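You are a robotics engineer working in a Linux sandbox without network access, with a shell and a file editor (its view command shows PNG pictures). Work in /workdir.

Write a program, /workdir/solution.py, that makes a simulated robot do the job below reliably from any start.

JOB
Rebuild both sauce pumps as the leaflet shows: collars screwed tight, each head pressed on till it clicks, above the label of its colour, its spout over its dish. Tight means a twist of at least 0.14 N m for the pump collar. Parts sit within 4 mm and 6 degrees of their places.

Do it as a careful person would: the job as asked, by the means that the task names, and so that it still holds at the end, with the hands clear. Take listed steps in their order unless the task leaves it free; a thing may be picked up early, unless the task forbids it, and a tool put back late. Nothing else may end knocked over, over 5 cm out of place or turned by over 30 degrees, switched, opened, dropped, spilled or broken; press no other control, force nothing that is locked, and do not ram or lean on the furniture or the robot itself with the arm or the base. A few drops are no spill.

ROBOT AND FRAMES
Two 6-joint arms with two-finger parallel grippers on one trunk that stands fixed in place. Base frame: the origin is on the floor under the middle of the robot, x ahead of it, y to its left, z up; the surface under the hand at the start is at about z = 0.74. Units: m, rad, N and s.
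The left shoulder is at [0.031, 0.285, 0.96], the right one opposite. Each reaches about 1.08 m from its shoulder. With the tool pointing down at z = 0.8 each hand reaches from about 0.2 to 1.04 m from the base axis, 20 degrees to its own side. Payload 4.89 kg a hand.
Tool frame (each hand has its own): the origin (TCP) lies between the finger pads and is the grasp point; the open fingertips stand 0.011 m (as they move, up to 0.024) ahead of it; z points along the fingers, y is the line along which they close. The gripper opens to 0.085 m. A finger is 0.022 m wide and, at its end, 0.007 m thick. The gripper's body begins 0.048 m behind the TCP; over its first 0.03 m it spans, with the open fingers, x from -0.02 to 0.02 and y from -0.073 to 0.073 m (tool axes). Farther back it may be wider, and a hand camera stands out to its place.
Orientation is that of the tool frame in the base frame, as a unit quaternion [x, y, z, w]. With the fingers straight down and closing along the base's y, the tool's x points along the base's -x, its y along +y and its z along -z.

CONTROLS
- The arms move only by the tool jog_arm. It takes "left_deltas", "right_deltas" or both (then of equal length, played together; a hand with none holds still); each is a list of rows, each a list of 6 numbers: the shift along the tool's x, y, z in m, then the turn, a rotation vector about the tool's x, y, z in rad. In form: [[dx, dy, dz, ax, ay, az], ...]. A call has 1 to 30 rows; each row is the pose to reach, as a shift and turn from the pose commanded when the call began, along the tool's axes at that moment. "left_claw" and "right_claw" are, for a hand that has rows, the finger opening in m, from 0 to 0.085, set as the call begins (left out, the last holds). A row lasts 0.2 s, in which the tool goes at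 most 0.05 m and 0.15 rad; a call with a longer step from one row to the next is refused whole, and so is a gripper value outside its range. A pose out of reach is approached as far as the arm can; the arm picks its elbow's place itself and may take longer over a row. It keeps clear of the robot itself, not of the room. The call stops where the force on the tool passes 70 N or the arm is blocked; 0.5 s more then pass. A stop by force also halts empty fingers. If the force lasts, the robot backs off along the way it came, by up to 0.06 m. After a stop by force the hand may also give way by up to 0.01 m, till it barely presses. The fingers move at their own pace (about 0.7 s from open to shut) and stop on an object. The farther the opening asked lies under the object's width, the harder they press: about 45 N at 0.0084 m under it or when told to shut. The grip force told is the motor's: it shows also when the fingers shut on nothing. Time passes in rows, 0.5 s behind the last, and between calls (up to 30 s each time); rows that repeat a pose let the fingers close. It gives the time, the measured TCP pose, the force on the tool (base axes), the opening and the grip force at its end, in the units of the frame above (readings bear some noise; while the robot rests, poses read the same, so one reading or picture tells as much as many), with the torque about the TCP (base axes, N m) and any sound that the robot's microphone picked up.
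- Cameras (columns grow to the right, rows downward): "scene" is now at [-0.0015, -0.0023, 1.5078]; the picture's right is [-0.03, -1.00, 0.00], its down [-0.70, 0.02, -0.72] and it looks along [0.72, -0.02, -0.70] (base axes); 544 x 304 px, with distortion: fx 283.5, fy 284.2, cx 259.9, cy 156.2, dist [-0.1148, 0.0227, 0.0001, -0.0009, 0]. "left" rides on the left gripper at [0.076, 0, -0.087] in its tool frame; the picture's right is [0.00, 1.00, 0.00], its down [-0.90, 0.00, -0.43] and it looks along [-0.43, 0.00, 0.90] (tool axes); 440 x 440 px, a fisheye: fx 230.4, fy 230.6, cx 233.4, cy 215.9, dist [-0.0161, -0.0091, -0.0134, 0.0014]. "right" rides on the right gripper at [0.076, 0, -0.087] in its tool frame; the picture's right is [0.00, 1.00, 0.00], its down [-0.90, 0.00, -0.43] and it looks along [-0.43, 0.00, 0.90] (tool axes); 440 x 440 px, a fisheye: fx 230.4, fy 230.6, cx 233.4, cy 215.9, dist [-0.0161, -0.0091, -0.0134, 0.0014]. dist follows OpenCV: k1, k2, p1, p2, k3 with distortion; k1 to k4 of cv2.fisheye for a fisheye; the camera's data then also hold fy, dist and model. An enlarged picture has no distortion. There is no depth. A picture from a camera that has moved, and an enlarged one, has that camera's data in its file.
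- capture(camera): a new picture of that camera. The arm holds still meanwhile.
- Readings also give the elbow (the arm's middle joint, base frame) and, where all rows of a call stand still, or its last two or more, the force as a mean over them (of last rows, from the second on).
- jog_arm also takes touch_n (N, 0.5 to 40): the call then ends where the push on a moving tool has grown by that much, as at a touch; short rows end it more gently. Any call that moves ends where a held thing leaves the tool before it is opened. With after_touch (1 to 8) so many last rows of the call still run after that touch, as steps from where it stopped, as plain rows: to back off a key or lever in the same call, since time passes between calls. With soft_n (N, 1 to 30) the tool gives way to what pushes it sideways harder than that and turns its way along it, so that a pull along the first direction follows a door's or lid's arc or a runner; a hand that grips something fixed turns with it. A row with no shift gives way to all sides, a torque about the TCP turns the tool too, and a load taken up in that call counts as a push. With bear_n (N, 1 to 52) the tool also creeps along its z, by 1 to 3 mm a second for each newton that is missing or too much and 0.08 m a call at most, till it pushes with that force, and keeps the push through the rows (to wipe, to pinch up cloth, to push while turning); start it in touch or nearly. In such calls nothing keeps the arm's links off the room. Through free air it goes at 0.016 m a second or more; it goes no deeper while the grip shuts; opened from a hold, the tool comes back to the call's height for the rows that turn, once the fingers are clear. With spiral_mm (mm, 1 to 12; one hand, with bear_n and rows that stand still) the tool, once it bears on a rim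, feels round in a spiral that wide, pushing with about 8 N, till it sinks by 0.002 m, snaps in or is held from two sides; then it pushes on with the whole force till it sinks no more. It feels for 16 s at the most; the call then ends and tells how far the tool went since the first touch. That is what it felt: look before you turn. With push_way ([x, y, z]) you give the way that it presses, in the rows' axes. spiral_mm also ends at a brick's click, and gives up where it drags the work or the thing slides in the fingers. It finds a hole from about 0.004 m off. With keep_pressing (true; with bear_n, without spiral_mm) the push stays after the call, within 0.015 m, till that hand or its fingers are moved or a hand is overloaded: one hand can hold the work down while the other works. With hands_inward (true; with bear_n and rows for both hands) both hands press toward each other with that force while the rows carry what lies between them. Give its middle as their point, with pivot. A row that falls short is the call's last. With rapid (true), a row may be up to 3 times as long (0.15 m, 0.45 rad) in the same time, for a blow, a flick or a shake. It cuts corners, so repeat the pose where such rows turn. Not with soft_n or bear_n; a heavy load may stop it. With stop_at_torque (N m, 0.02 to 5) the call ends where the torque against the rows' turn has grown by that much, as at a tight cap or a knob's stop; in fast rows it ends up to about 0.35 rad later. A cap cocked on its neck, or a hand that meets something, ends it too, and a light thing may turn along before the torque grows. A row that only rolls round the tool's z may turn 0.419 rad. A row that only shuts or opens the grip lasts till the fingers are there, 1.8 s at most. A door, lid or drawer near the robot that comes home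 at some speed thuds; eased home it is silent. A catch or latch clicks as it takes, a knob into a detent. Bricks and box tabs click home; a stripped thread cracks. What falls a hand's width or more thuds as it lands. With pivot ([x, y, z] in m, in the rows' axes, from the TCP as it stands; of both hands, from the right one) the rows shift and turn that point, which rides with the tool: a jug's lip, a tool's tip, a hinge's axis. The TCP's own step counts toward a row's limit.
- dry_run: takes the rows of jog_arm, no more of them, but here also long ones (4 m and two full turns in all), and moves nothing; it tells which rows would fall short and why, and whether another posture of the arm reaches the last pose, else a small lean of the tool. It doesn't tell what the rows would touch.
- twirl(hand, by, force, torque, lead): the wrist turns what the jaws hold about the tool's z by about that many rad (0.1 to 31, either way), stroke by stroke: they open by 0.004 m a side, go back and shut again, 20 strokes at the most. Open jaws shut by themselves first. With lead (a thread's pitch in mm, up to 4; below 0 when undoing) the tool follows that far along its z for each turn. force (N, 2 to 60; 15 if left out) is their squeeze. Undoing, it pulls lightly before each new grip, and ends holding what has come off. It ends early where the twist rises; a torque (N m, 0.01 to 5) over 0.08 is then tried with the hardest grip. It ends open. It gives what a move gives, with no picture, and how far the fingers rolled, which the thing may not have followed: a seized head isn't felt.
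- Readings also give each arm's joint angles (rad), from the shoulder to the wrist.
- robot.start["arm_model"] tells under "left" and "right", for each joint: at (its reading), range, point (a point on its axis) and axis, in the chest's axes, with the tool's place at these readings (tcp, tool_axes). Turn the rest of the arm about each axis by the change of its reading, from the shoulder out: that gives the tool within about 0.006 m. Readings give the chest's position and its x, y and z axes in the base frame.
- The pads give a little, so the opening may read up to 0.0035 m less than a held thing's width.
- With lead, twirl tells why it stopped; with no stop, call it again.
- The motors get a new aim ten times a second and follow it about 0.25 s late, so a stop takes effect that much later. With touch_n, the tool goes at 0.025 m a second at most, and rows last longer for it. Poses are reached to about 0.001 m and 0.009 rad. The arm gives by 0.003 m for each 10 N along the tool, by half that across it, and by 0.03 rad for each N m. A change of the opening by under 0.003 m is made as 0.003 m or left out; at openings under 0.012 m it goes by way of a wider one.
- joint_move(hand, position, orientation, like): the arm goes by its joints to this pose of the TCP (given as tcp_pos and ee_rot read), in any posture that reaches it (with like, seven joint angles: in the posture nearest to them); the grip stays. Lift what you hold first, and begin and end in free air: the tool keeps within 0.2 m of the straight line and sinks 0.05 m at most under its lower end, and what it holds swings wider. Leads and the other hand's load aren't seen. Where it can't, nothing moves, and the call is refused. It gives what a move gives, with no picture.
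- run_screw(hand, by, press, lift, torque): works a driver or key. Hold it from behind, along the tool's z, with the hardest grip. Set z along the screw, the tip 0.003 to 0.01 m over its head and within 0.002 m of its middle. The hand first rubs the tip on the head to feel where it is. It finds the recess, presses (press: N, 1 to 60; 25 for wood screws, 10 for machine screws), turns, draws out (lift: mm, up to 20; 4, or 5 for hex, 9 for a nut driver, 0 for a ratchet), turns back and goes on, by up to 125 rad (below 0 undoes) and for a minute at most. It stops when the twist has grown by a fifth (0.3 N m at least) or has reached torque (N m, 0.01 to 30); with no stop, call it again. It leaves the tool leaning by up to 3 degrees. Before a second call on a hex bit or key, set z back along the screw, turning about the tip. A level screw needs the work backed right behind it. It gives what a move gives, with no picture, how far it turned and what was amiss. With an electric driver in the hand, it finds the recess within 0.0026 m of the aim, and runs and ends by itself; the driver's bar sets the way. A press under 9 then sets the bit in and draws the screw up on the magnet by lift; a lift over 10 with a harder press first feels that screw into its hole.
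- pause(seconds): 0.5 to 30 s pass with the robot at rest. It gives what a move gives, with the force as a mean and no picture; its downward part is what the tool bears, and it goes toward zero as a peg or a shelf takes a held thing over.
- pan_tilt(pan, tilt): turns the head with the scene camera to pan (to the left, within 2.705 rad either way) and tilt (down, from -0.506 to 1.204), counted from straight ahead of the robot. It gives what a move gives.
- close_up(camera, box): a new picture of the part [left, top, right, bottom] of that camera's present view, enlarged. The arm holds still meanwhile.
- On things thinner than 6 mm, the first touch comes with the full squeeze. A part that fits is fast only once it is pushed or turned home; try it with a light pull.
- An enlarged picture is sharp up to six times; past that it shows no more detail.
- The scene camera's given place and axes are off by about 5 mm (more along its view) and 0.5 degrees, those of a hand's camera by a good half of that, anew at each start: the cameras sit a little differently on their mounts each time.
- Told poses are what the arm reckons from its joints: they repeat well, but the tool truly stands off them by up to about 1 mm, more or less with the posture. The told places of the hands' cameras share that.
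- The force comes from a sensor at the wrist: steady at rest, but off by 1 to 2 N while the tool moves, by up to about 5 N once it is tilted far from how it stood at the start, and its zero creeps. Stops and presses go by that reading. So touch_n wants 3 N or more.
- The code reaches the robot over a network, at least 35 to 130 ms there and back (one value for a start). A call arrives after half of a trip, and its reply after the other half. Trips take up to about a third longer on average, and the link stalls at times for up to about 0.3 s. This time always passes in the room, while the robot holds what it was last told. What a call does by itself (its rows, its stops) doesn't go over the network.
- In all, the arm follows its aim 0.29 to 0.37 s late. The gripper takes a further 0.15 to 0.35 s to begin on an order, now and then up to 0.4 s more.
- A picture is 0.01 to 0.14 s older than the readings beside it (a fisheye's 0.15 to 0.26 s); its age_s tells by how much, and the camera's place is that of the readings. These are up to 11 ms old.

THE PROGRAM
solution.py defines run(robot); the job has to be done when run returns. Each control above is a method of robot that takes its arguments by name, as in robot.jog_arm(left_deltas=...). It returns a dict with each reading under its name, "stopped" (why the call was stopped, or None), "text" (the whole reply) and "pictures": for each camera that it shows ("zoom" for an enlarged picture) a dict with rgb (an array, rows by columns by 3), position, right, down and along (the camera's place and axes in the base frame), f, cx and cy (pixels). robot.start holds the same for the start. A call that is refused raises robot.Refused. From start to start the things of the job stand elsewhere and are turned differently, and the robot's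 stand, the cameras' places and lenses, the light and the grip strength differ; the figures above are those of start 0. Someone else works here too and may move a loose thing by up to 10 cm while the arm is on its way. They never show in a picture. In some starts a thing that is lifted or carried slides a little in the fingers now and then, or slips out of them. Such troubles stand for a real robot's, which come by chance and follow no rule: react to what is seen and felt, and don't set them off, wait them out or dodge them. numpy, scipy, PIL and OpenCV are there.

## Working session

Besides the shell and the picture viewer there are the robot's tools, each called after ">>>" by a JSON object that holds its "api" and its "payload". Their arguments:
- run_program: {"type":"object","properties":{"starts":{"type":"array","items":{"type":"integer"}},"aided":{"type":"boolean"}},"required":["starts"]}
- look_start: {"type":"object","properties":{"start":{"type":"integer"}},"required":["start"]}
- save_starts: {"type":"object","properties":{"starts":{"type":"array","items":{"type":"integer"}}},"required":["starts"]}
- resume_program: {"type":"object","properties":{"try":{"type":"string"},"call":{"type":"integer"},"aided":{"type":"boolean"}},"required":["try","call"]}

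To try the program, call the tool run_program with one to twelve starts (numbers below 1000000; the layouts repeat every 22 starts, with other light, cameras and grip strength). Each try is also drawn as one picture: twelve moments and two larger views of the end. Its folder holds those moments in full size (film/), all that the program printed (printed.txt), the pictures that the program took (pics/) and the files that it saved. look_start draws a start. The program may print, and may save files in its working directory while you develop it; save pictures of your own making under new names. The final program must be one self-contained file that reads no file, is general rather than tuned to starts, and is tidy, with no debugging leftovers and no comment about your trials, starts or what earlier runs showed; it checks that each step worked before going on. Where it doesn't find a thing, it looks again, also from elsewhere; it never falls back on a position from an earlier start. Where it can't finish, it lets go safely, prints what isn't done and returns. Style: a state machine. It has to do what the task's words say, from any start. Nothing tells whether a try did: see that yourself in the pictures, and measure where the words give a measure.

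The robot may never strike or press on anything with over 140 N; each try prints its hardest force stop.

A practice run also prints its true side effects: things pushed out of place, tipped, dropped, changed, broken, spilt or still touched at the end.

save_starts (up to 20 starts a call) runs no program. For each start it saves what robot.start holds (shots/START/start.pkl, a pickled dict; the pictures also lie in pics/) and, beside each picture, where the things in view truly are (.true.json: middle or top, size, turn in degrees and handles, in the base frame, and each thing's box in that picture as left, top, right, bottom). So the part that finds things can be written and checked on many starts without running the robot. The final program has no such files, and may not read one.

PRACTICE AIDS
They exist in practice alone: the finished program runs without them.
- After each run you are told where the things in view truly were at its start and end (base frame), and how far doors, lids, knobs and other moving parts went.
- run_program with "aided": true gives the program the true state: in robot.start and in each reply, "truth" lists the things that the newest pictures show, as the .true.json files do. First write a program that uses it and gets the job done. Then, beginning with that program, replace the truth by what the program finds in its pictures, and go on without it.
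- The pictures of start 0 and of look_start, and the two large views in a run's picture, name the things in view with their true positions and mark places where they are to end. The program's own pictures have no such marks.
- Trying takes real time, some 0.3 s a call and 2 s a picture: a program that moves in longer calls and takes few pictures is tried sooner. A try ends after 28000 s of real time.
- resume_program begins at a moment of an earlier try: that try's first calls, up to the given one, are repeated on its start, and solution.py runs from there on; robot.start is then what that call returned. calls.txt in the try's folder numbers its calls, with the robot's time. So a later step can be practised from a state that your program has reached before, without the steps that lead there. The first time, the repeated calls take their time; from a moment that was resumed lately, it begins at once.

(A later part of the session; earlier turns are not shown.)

```bash
cd /workdir && ls && ls runs && wc -l src/*.py
```

```text
bak
build.sh
dev
lay.py
pics
runs
shots
solution.py
src
start0
002_start1
003_start0
004_start1
005_start1
006_start1
007_start1
008_start1
009_start1
009_start2
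009_start5
009_start6
010_start0
010_start1
010_start2
010_start3
010_start4
010_start5
010_start6
010_start7
010_start8
010_start9
011_start10
011_start11
011_start12
011_start13
011_start14
011_start15
011_start16
011_start17
011_start18
011_start19
012_start1
012_start4
013_start1
013_start4
014_start1
014_start3
014_start4
015_start0
015_start10
015_start12
015_start13
015_start2
015_start5
015_start6
015_start7
  101 src/a_geom.py
  129 src/b_solids.py
   71 src/c_shapes.py
  108 src/c_zgripper.py
  138 src/d_vision.py
   57 src/e_kinds.py
  187 src/f_search.py
  377 src/g_plan.py
  114 src/h_rig.py
  508 src/i_job.py
 1790 total
```

```bash
cd /workdir && cat src/i_job.py
```

```text
# ---------------------------------------------------------------------------------------------
# The job
# ---------------------------------------------------------------------------------------------

State = enum.Enum("State", "CALIBRATE SURVEY CHOOSE READ_LABELS APPROACH GRIP SLIDE CARRY AIM INSERT RELEASE "
                           "INSPECT TIGHTEN TURN PRESS RECOVER FINISH DONE")

GOOD_MATCH = 0.26
HOVER = 0.012
COLLAR_TORQUE = 0.22
THREAD_PITCH_MM = 3.0
PRESS_FORCES = (25.0, 40.0, 52.0, 60.0)
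ARM_GIVE = 0.3 * MM
MOST_TROUBLES = 12
IN_BORE = ("ball", "spring")
MOUTHS = {"stand": (0.0, 0.13), "lid": (10.8 * MM, 0.085), "barrel": (122 * MM, 0.04), "piston": (89.3 * MM, 0.05)}
LABEL = oblong((-36, 36), (-11, 11), 0, 8)[:, :3]


class Job:
    """The state machine. Each state is a method that does one step and names the next state."""

    def __init__(self, robot):
        self.robot = robot
        self.hands = {name: Hand(robot, name) for name in HANDS}
        self.world = World()
        self.planner = Planner(self.world, {name: hand.arm for name, hand in self.hands.items()})
        self.plan, self.taken, self.fastening, self.sights = None, None, None, []
        self.calibrated, self.labels_read = False, False
        self.rounds, self.troubles, self.tries = 0, 0, Counter()

    def run(self):
        state = State.CALIBRATE
        while state is not State.DONE:
            try:
                state = getattr(self, state.name.lower())()
            except (Trouble, self.robot.Refused) as trouble:
                self.complain(trouble)
                state = State.DONE if state is State.FINISH or self.troubles > 2 * MOST_TROUBLES else State.RECOVER
        missing = [str(seat) for seat in self.world.seats if not seat.done]
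        print("Not done: " + ", ".join(missing) if missing else "Both pumps are rebuilt.")

    # Helpers

    def complain(self, trouble):
        print(f"Setback: {trouble}.")
        self.troubles += 1

    @property
    def hand(self):
        return self.hands[self.plan.hand]

    def again(self, state, limit, reason):
        """Repeat a state, unless that has been done too often for the present plan."""
        self.tries[state] += 1
        if self.tries[state] > limit:
            raise Trouble(reason)
        return state

    def cloud(self):
        return self.world.cloud(*[self.plan.thing] if self.taken else [])

    def route(self, hand, goal):
        corners = self.planner.route(hand.name, hand.tool, goal, hand.body(), self.cloud())
        if corners is None:
            raise Trouble(f"the {hand.name} hand has no free way")
        hand.move(*corners)

    def park(self, hand):
        if not hand.is_at(park_pose(hand)):
            self.route(hand, park_pose(hand))

    def travel(self, hand, goal):
        for other in self.hands.values():
            if other is not hand:
                self.park(other)
        self.route(hand, goal)

    def sweep(self, stop):
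        """Bring both hands to one of the survey's stops and tell the points that they look at."""
        stops = {hand: survey_stops(hand, self.rounds)[stop] for hand in self.hands.values()}
        stopped = jog({hand: hand.path([tool], 0.07, 0.25) for hand, (_, tool) in stops.items()}, rapid=True)["stopped"]
        if stopped:
            raise Trouble(f"the arms were stopped: {stopped}")
        return [(hand, target) for hand, (target, _) in stops.items()]

    def look_from(self, eye, target, points, hands):
        """A picture from a given place, by the first of the hands that gets there."""
        for hand in hands:
            tool = self.planner.viewpoint(hand, eye, target)
            if tool is not None:
                self.travel(hand, tool)
                return hand.look(points)
        return None

    def find_again(self, thing, rise=0.0):
        """Fit a thing from where the hand is, and from other places if it does not show well."""
        hand, skin, play, rise = self.hand, thing.skin(), 4 * MM, max(rise / 2, 1.5 * MM)
        near = skin[length(skin - hand.tool[:3, 3]) < 0.16]
        views = [hand.look(near if len(near) else skin)]
        fit = locate(thing, views, self.world.things, play, rise)
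        towards = unit((hand.arm.base - thing.centre()) * (1, 1, 0))
        for bearing in (0.8, -0.8):
            if fit.match < GOOD_MATCH:
                eye = thing.centre() + place(turn_z(bearing), towards) * 0.08 + UP * (0.2 + thing.kind.radius)
                view = self.look_from(eye, thing.centre(), skin, [hand])
                fit = locate(thing, [view], self.world.things, 1.5 * play, 2 * rise) if view else fit
        if fit.match < GOOD_MATCH:
            self.world.doubted.append(copy.copy(thing))
            raise Trouble(f"the {thing.kind.name} is not where it was")
        return fit.pose

    def take_grasp(self, grasp):
        self.plan = self.plan._replace(grasp=grasp)
        self.hand.load = self.plan.thing.shape.solids.moved(inverse(grasp.tool))

    def held_pose(self):
        return self.hand.tool @ inverse(self.plan.grasp.tool)

    def grips(self):
        return -5 * MM < self.hand.width - self.plan.grasp.width < 4 * MM

    def check_grip(self):
        if not self.grips():
            raise Trouble(f"the {self.plan.thing.kind.name} is not in the fingers")

    def let_go(self):
        reply = self.hand.set_opening(self.plan.grasp.opening)
        self.hand.load, self.taken = NOTHING, None
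        return reply

    def hover(self):
        """The tool pose that holds the part just above its goal."""
        plan = self.plan
        return at_height(plan.goal, (plan.seat.entry if plan.seat else plan.goal[2, 3] + 0.01) + HOVER) @ plan.grasp.tool

    def guide(self):
        """The thing that shows the way into the seat, the pose of its mouth, and how much of it to look at."""
        seat = self.plan.seat
        thing = seat.guide.part if seat.guide else self.world.stand
        height, span = MOUTHS[thing.kind.name]
        return thing, thing.pose @ (lift(height) if seat.guide else seat.offset), span

    def sight_pose(self):
        """A pose near the hover from which the camera sees much of the guide, past the part in the hand."""
        hand, (thing, mouth, span) = self.hand, self.guide()
        points = place(thing.pose, thing.shape.edges[:, :3])
        points = points[length(points - mouth[:3, 3]) < span] + MM * UP
        fixed = solids_of(self.world.others(self.plan.thing), mouth[:3, 3], span).grown(-MM)
        hover, cloud, options = self.hover(), self.cloud(), []
        for x, y, z in itertools.product((-0.06, -0.03, 0, 0.03, 0.06), (-0.06, -0.03, 0, 0.03, 0.06), (0.01, 0.04)):
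            tool = pose((x, y, z)) @ hover
            camera = tool @ hand.mount
            shown = ~(fixed + (hand.fingers() + hand.load).moved(tool).grown(2 * MM)).hide(camera[:3, 3], points)
            shown &= unit(local(camera, points))[:, 2] > 0.75
            used = sum(length(view.eye - camera[:3, 3]) < 0.035 for view in self.sights)
            options.append((2 * length((x, y, z)) + used - shown.mean(), tool, points[shown]))
        for _, tool, shown in sorted(options, key=lambda option: option[0]):
            if len(shown) and self.planner.is_clear(hand.name, [tool], hand.body(), cloud, 8 * MM):
                return tool, shown
        raise Trouble(f"there is no view of the {thing.kind.name}")

    def measure_grasp(self, view):
        """Fit the part in the fingers: as it was taken, or else slid along the pads and swung between them."""
        hand, grasp, kind = self.hand, copy.copy(self.plan.grasp), self.plan.thing.kind
        pivot = hand.tool @ lift(fingertips(grasp.width) - 8 * MM)
        spin = 0.008 if kind.period == ROUND or kind.name == "lid" else 0.04
        best, needed = None, GOOD_MATCH
        for play, swing in ((0.7 * MM, 0.004), (2.5 * MM, 0.05), (6 * MM, 0.2)):
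            fit = Fit(kind.shape, hand.tool @ inverse(self.taken.tool), [view], (play, 0.3 * MM, play, 0.006, swing, spin),
                      pivot, reach=max(3 * MM, 2.5 * play))
            if fit.match >= needed:
                best, needed = fit, fit.match + 0.08
        if best:
            grasp.tool = inverse(best.pose) @ hand.tool
            self.take_grasp(grasp)

    def measure_guide(self):
        """Fit the guide to the sights taken and set the goal over its mouth; False if it does not show."""
        thing, mouth, span = self.guide()
        around = solids_of(self.world.others(thing, self.plan.thing), mouth[:3, 3], span)
        sway = 0.03 if thing.kind.name == "piston" else 0.003
        spin = 0.0 if thing.kind.period == ROUND else 0.03
        guess = turned_about(mouth[:3, 3], between(thing.pose[:3, 2], UP)) @ thing.pose
        guess = at_height(guess, self.plan.seat.guide.height if self.plan.seat.guide else TABLE)
        fit = Fit(thing.shape, guess, self.sights, (2.5 * MM, 2.5 * MM, 0.7 * MM, sway, sway, spin), mouth, around)
        if fit.match < GOOD_MATCH:
            return False
        if thing is self.world.stand:
            self.world.move_stand(fit.pose)
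        thing.pose = fit.pose
        plan, mouth = self.plan, self.guide()[1]
        keyed = thing if plan.thing.kind.name == "barrel" else self.world.stand
        twist = wrap(heading(keyed.pose) - heading(plan.goal), plan.thing.kind.period) if plan.thing.kind.period else 0.0
        self.plan = plan._replace(goal=pose((*mouth[:2, 3], plan.seat.height)) @ turn_z(heading(plan.goal) + twist))
        return True

    # States

    def calibrate(self):
        """Find each camera's true place on its hand from the edges of the open fingers."""
        views = {hand: [] for hand in self.hands.values()}
        for stop in (1, 0):
            for hand, _ in self.sweep(stop):
                if hand.width < WIDE_OPEN - MM:
                    hand.set_opening(WIDE_OPEN)
                for side in (1, -1):
                    views[hand].append(View(hand.picture(place(hand.tool, PAD_EDGES[:, :3] * (1, side, 1)), 0.015), hand.mount))
        self.rounds += 1
        for hand in views:
            rough = Fit(OPEN_PADS, np.eye(4), views[hand], (3 * MM, 3 * MM, 4 * MM, 0.005, 0.005, 0.005), hand.mount, reach=10 * MM)
            fine = Fit(OPEN_PADS, rough.pose, views[hand], (3 * MM, 3 * MM, 4 * MM, 0.015, 0.015, 0.015), reach=1.5 * MM)
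            if fine.match < GOOD_MATCH:
                raise Trouble(f"the {hand.name} camera does not show its fingers well")
            hand.mount = inverse(fine.pose) @ hand.mount
        self.calibrated, self.rounds = True, 0
        return State.SURVEY

    def survey(self):
        """Look over the whole table and find all that is not yet in its seat."""
        world = self.world
        for hand in self.hands.values() if world.things else ():
            self.park(hand)
        views = [hand.look(target[None], 0.185) for stop in range(8) for hand, target in self.sweep(stop)]
        self.rounds += 1
        search = Search(views, (0.5, -0.78), (1.3, 0.78))
        world.top = search.table_top()
        known = []
        if world.seated():
            fit = locate(world.stand, views, world.things, 3 * MM)
            found = [fit] if fit.match >= GOOD_MATCH else search.find(KINDS["stand"], [], 1, world.top, world.trust)
            if not found:
                raise Trouble("the stand is not to be seen")
            world.move_stand(found[0].pose)
            known = [world.stand, *world.seated()]
        for kind in KINDS.values():
            number = kind.number - sum(thing.kind is kind for thing in known)
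            known += search.find(kind, known, number, world.top, world.trust) if number else []
        if not any(thing.kind.name == "stand" for thing in known):
            raise Trouble("the stand is not to be seen")
        world.things = known
        return State.CHOOSE

    def choose(self):
        """Decide on the next move, in the order of the leaflet."""
        world, planner = self.world, self.planner
        waiting = [seat for seat in world.seats if not seat.done]
        if not waiting or self.troubles > MOST_TROUBLES:
            return State.FINISH
        waiting = [seat for seat in waiting if seat.step == waiting[0].step]
        loose = [seat for seat in waiting if seat.part]
        if not planner.works_at(world.stand.pose) and not world.seated():
            self.plan = planner.stand_move()
        elif not self.labels_read:
            return State.READ_LABELS
        else:
            self.plan = planner.fastening(loose[0]) if loose else planner.next_move(waiting)
        if self.plan is None:
            world.doubted += [copy.copy(part) for part in world.loose() if part.kind is waiting[0].kind]
            raise Trouble(f"there is no way to fit the {waiting[0]}")
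        self.fastening = self.plan.thing if loose else None
        self.tries.clear()
        return State.APPROACH

    def read_labels(self):
        """Look at the stand's front and give the red head to the pump with the red label."""
        stand = self.world.stand
        labels = {side: place(stand.pose @ pose(np.array([56 * side, -31, 75]) * MM) @ turn_x(QUARTER), LABEL) for side in (1, -1)}
        hands = sorted(self.hands.values(), key=lambda hand: length(hand.arm.base - stand.centre()))
        for eye in place(stand.pose, [(x, y, 0.34) for y in (-0.16, -0.12, -0.09) for x in (0, 0.06, -0.06)]):
            view = self.look_from(eye, stand.centre(), stand.skin(), hands)
            if view:
                fit = locate(stand, [view], self.world.things, 4 * MM)
                if fit.match < GOOD_MATCH:
                    raise Trouble("the stand is not where it was")
                self.world.move_stand(fit.pose)
                redness = {side: np.median(view.sample(view.image, points[None])[0] @ (1, -1, 0)) for side, points in labels.items()}
                if abs(redness[1] - redness[-1]) > 0.3:
                    for seat in (seat for seat in self.world.seats if seat.step == HEAD_STEP):
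                        seat.kind = KINDS["red head" if redness[seat.side] > redness[-seat.side] else "cream head"]
                    self.labels_read = True
                    return State.CHOOSE
        raise Trouble("the labels cannot be read")

    def approach(self):
        """Stop short of the thing and measure its place from there."""
        plan, hand = self.plan, self.hand
        if hand.width > plan.grasp.opening + 3 * MM:
            hand.set_opening(plan.grasp.opening)
        self.travel(hand, backed(plan.thing.pose @ plan.grasp.tool))
        if hand.width < plan.grasp.opening - 2 * MM:
            hand.set_opening(plan.grasp.opening)
        found = self.find_again(plan.thing)
        if plan.thing is self.world.stand:
            self.world.move_stand(found)
        plan.thing.pose = found
        if self.planner.picker(plan.thing).cost(plan.hand, plan.grasp) == math.inf:
            return State.CHOOSE
        if length(backed(found @ plan.grasp.tool)[:3, 3] - hand.tool[:3, 3]) > 8 * MM:
            self.route(hand, backed(found @ plan.grasp.tool))
        return State.GRIP

    def spout_error(self):
        return wrap(heading(self.world.stand.pose) - heading(self.plan.thing.pose))

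    def grip(self):
        """Feel down to the thing and close the fingers on it."""
        plan, hand = self.plan, self.hand
        tool = plan.thing.pose @ plan.grasp.tool
        if hand.feel(backed(tool), tool) and length(hand.tool[:3, 3] - tool[:3, 3]) > 2 * MM:
            hand.move(backed(hand.tool, 0.03))
            return self.again(State.APPROACH, 1, f"the fingers meet something near the {plan.thing.kind.name}")
        if plan.seat and plan.seat.part and plan.thing.kind.name == "collar":
            return State.TIGHTEN
        hand.set_opening(0.0)
        self.check_grip()
        if plan.thing is self.world.stand:
            return State.SLIDE
        if plan.seat and plan.seat.part:
            return State.TURN
        self.taken = plan.grasp
        self.take_grasp(plan.grasp)
        hand.move(lift(0.035) @ hand.tool)
        return State.CARRY

    def slide(self):
        """Pull the stand along the table."""
        hand, stand = self.hand, self.world.stand
        start, shift = hand.tool, (self.plan.goal[:3, 3] - stand.pose[:3, 3]) * (1, 1, 0)
        jog({hand: hand.path([pose(shift) @ start], 0.008)})
        self.world.move_stand(hand.tool @ inverse(start) @ stand.pose)
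        self.let_go()
        hand.move(backed(hand.tool))
        self.world.move_stand(self.find_again(stand))
        return State.CHOOSE

    def carry(self):
        """Bring the part near its goal and look at the seat."""
        self.check_grip()
        self.sights = []
        if self.plan.seat:
            self.sight()
        return State.AIM

    def sight(self):
        hand = self.hand
        for _ in range(3):
            tool, points = self.sight_pose()
            self.travel(hand, tool)
            self.check_grip()
            self.sights.append(hand.look(points))
            self.sights[-1].blockers += hand.load.moved(hand.tool)
            if self.measure_guide():
                return
        raise Trouble(f"the place for the {self.plan.seat} is not to be seen")

    def aim(self):
        """Hold the part over its goal and measure how it sits in the fingers."""
        hand = self.hand
        self.travel(hand, self.hover())
        self.check_grip()
        points = place(self.held_pose(), self.plan.thing.shape.skin)
        view = hand.look(np.vstack([points, self.guide()[1][:3, 3]]) if self.plan.seat else points)
        self.measure_grasp(view)
        if self.plan.seat:
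            view.blockers += hand.load.moved(hand.tool)
            self.sights = self.sights[:1] + [view]
            self.measure_guide()
        return State.INSERT if hand.is_at(self.hover()) else self.again(State.AIM, 4, "the part does not stay put in the fingers")

    def insert(self):
        """Lower the part until it rests, giving way to what pushes it aside."""
        plan, hand = self.plan, self.hand
        seat, rest = plan.seat, plan.goal[2, 3]
        height = let_go_height(seat, plan.goal, plan.goal @ plan.grasp.tool, plan.grasp.width) if seat else rest
        depth = height - 4 * MM if height == rest else height
        corners = [self.hover(), at_height(plan.goal, depth) @ plan.grasp.tool]
        before = hand.force
        for _ in range(4):
            hand.feel(*corners)
            self.check_grip()
            if self.held_pose()[2, 3] < height + (2.2 * MM if seat else 6 * MM):
                return State.PRESS if seat and seat.step == HEAD_STEP else State.RELEASE
            push = (hand.force - before) * (1, 1, 0)
            if length(push) < 1.0:
                break
            aside = pose(unit(push) * 0.7 * MM)
            corners = [aside @ lift(MM) @ hand.tool, aside @ lift(depth - self.held_pose()[2, 3]) @ hand.tool]
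        hand.move(at_height(hand.tool, self.hover()[2, 3]))
        return self.again(State.CARRY, 2, f"the {plan.thing.kind.name} does not go down")

    def press(self):
        """Push the head down its rod, harder by stages, until it clicks."""
        hand, seat = self.hand, self.plan.seat
        rest, down = hand.force[2], -hand.tool[2, :3] * (0.67, 0.67, 1.0)

        def push(force):
            goal = hand.tool @ pose(down * ARM_GIVE * (force + rest - hand.force[2]))
            return jog({hand: hand.path([goal], 2 * MM)})["text"]

        for force in PRESS_FORCES:
            if "snap" in push(force) or self.held_pose()[2, 3] < seat.home + MM:
                push(PRESS_FORCES[0])
                break
        push(1.0)
        return State.RELEASE

    def turn(self):
        """Turn a head that is on its rod until the spout is over the dish."""
        self.hand.move(turned_about(self.plan.thing.pose[:3, 3], turn_z(self.spout_error())) @ self.hand.tool)
        return State.PRESS

    def tighten(self):
        """Screw the collar down until it takes the twist; back it off if it binds too early."""
        hand, seat = self.hand, self.plan.seat
        if seat.fastened:
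            hand.read(self.robot.twirl(hand=hand.name, by=-3.0, force=30.0, lead=-THREAD_PITCH_MM))
        seat.fastened = False
        for _ in range(3):
            if not seat.fastened:
                reply = self.robot.twirl(hand=hand.name, by=18.0, force=15.0, torque=COLLAR_TORQUE, lead=THREAD_PITCH_MM)
                hand.read(reply)
                seat.fastened = "torque asked" in (reply["stopped"] or "")
        seat.part.pose = at_height(seat.part.pose, seat.home)
        hand.move(backed(hand.tool))
        return State.INSPECT

    def release(self):
        plan, hand = self.plan, self.hand
        held = self.held_pose()
        plan.thing.pose = at_height(held, plan.goal[2, 3]) if plan.thing.kind.name in IN_BORE else held
        if plan.seat:
            plan.seat.part = plan.thing
        self.let_go()
        hand.move(backed(hand.tool))
        return State.INSPECT

    def inspect(self):
        """See that the part has stayed where it was put, and whether it is home."""
        part, seat = self.plan.thing, self.plan.seat
        if seat is None:
            part.pose = self.find_again(part)
            return State.CHOOSE
        seat.part = None
        if part.kind.name in IN_BORE:
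            if self.shows_in_bore(seat):
                seat.part, seat.done = part, True
                return State.CHOOSE
            raise Trouble(f"the {seat} is not in the barrel")
        part.pose = self.find_again(part, seat.height - seat.home)
        offset = local(self.world.stand.pose @ seat.offset, part.pose[:3, 3])
        if length(offset[:2]) > 4 * MM or offset[2] > 3.5 * MM or lean(part.pose) > 0.09:
            return self.setback(f"the {seat} sits askew")
        seat.part, seat.done = part, part.pose[2, 3] < seat.home + 3.5 * MM
        if seat.step == COLLAR_STEP:
            seat.done &= seat.fastened
        if seat.step == HEAD_STEP:
            seat.done &= abs(self.spout_error()) < 0.065
        return State.CHOOSE if seat.done or self.plan.thing is not self.fastening else self.setback(f"the {seat} is not home")

    def setback(self, reason):
        """Note a step that has to be done again, with another grasp."""
        self.complain(reason)
        self.planner.failures[self.plan.hand, self.plan.grasp] += 1
        return State.CHOOSE

    def shows_in_bore(self, seat):
        """Look down the barrel. Its floor is black; the ball lights up the middle and the spring then hides the rest."""
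        mouth = seat.guide.part.pose @ lift(MOUTHS["barrel"][0])
        hands = sorted(self.hands.values(), key=lambda hand: hand is not self.hand)
        view = self.look_from(mouth[:3, 3] + 0.13 * UP, mouth[:3, 3], mouth[None, :3, 3], hands)
        if view is None:
            raise Trouble("there is no view down the barrel")
        floor = pose((*mouth[:2, 3], TABLE + 45 * MM))
        middle, ring = (np.median(view.sample(view.image, place(floor, circle(radius, 0, 32)[None, :, :3]))) for radius in (4, 11))
        return (middle - ring > 0.35) == (seat.kind.name == "ball")

    def recover(self):
        """Empty the hand safely, then look at everything anew or give up."""
        if self.plan:
            plan, hand = self.plan, self.hand
            self.planner.failures[plan.hand, self.taken or plan.grasp] += 1
            hand.read(self.robot.pause(seconds=1.0))
            if self.taken and self.grips():
                self.tries[State.RECOVER] += 1
                if self.tries[State.RECOVER] <= 2:
                    self.tries = Counter({State.RECOVER: self.tries[State.RECOVER]})
                    held = Picker([plan.grasp], lambda name, _: 0.0 if name == plan.hand else math.inf)
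                    elsewhere = self.planner.to_table(plan.thing, held) if self.tries[State.RECOVER] > 1 else None
                    self.plan = elsewhere or plan._replace(goal=plan.thing.pose, seat=None)
                    return State.CARRY
                hand.feel(lift(TABLE - hand.body().moved(hand.tool).bottom()) @ hand.tool, force=4.0)
            self.let_go()
            self.plan = None
            if hand.body().moved(hand.tool).gap(self.cloud(), 0.02) < 0.02:
                hand.move(backed(hand.tool))
        if self.troubles > MOST_TROUBLES:
            return State.FINISH
        return State.SURVEY if self.calibrated else State.CALIBRATE

    def finish(self):
        for hand in self.hands.values():
            self.park(hand)
        return State.DONE


def run(robot):
    Job(robot).run()
```

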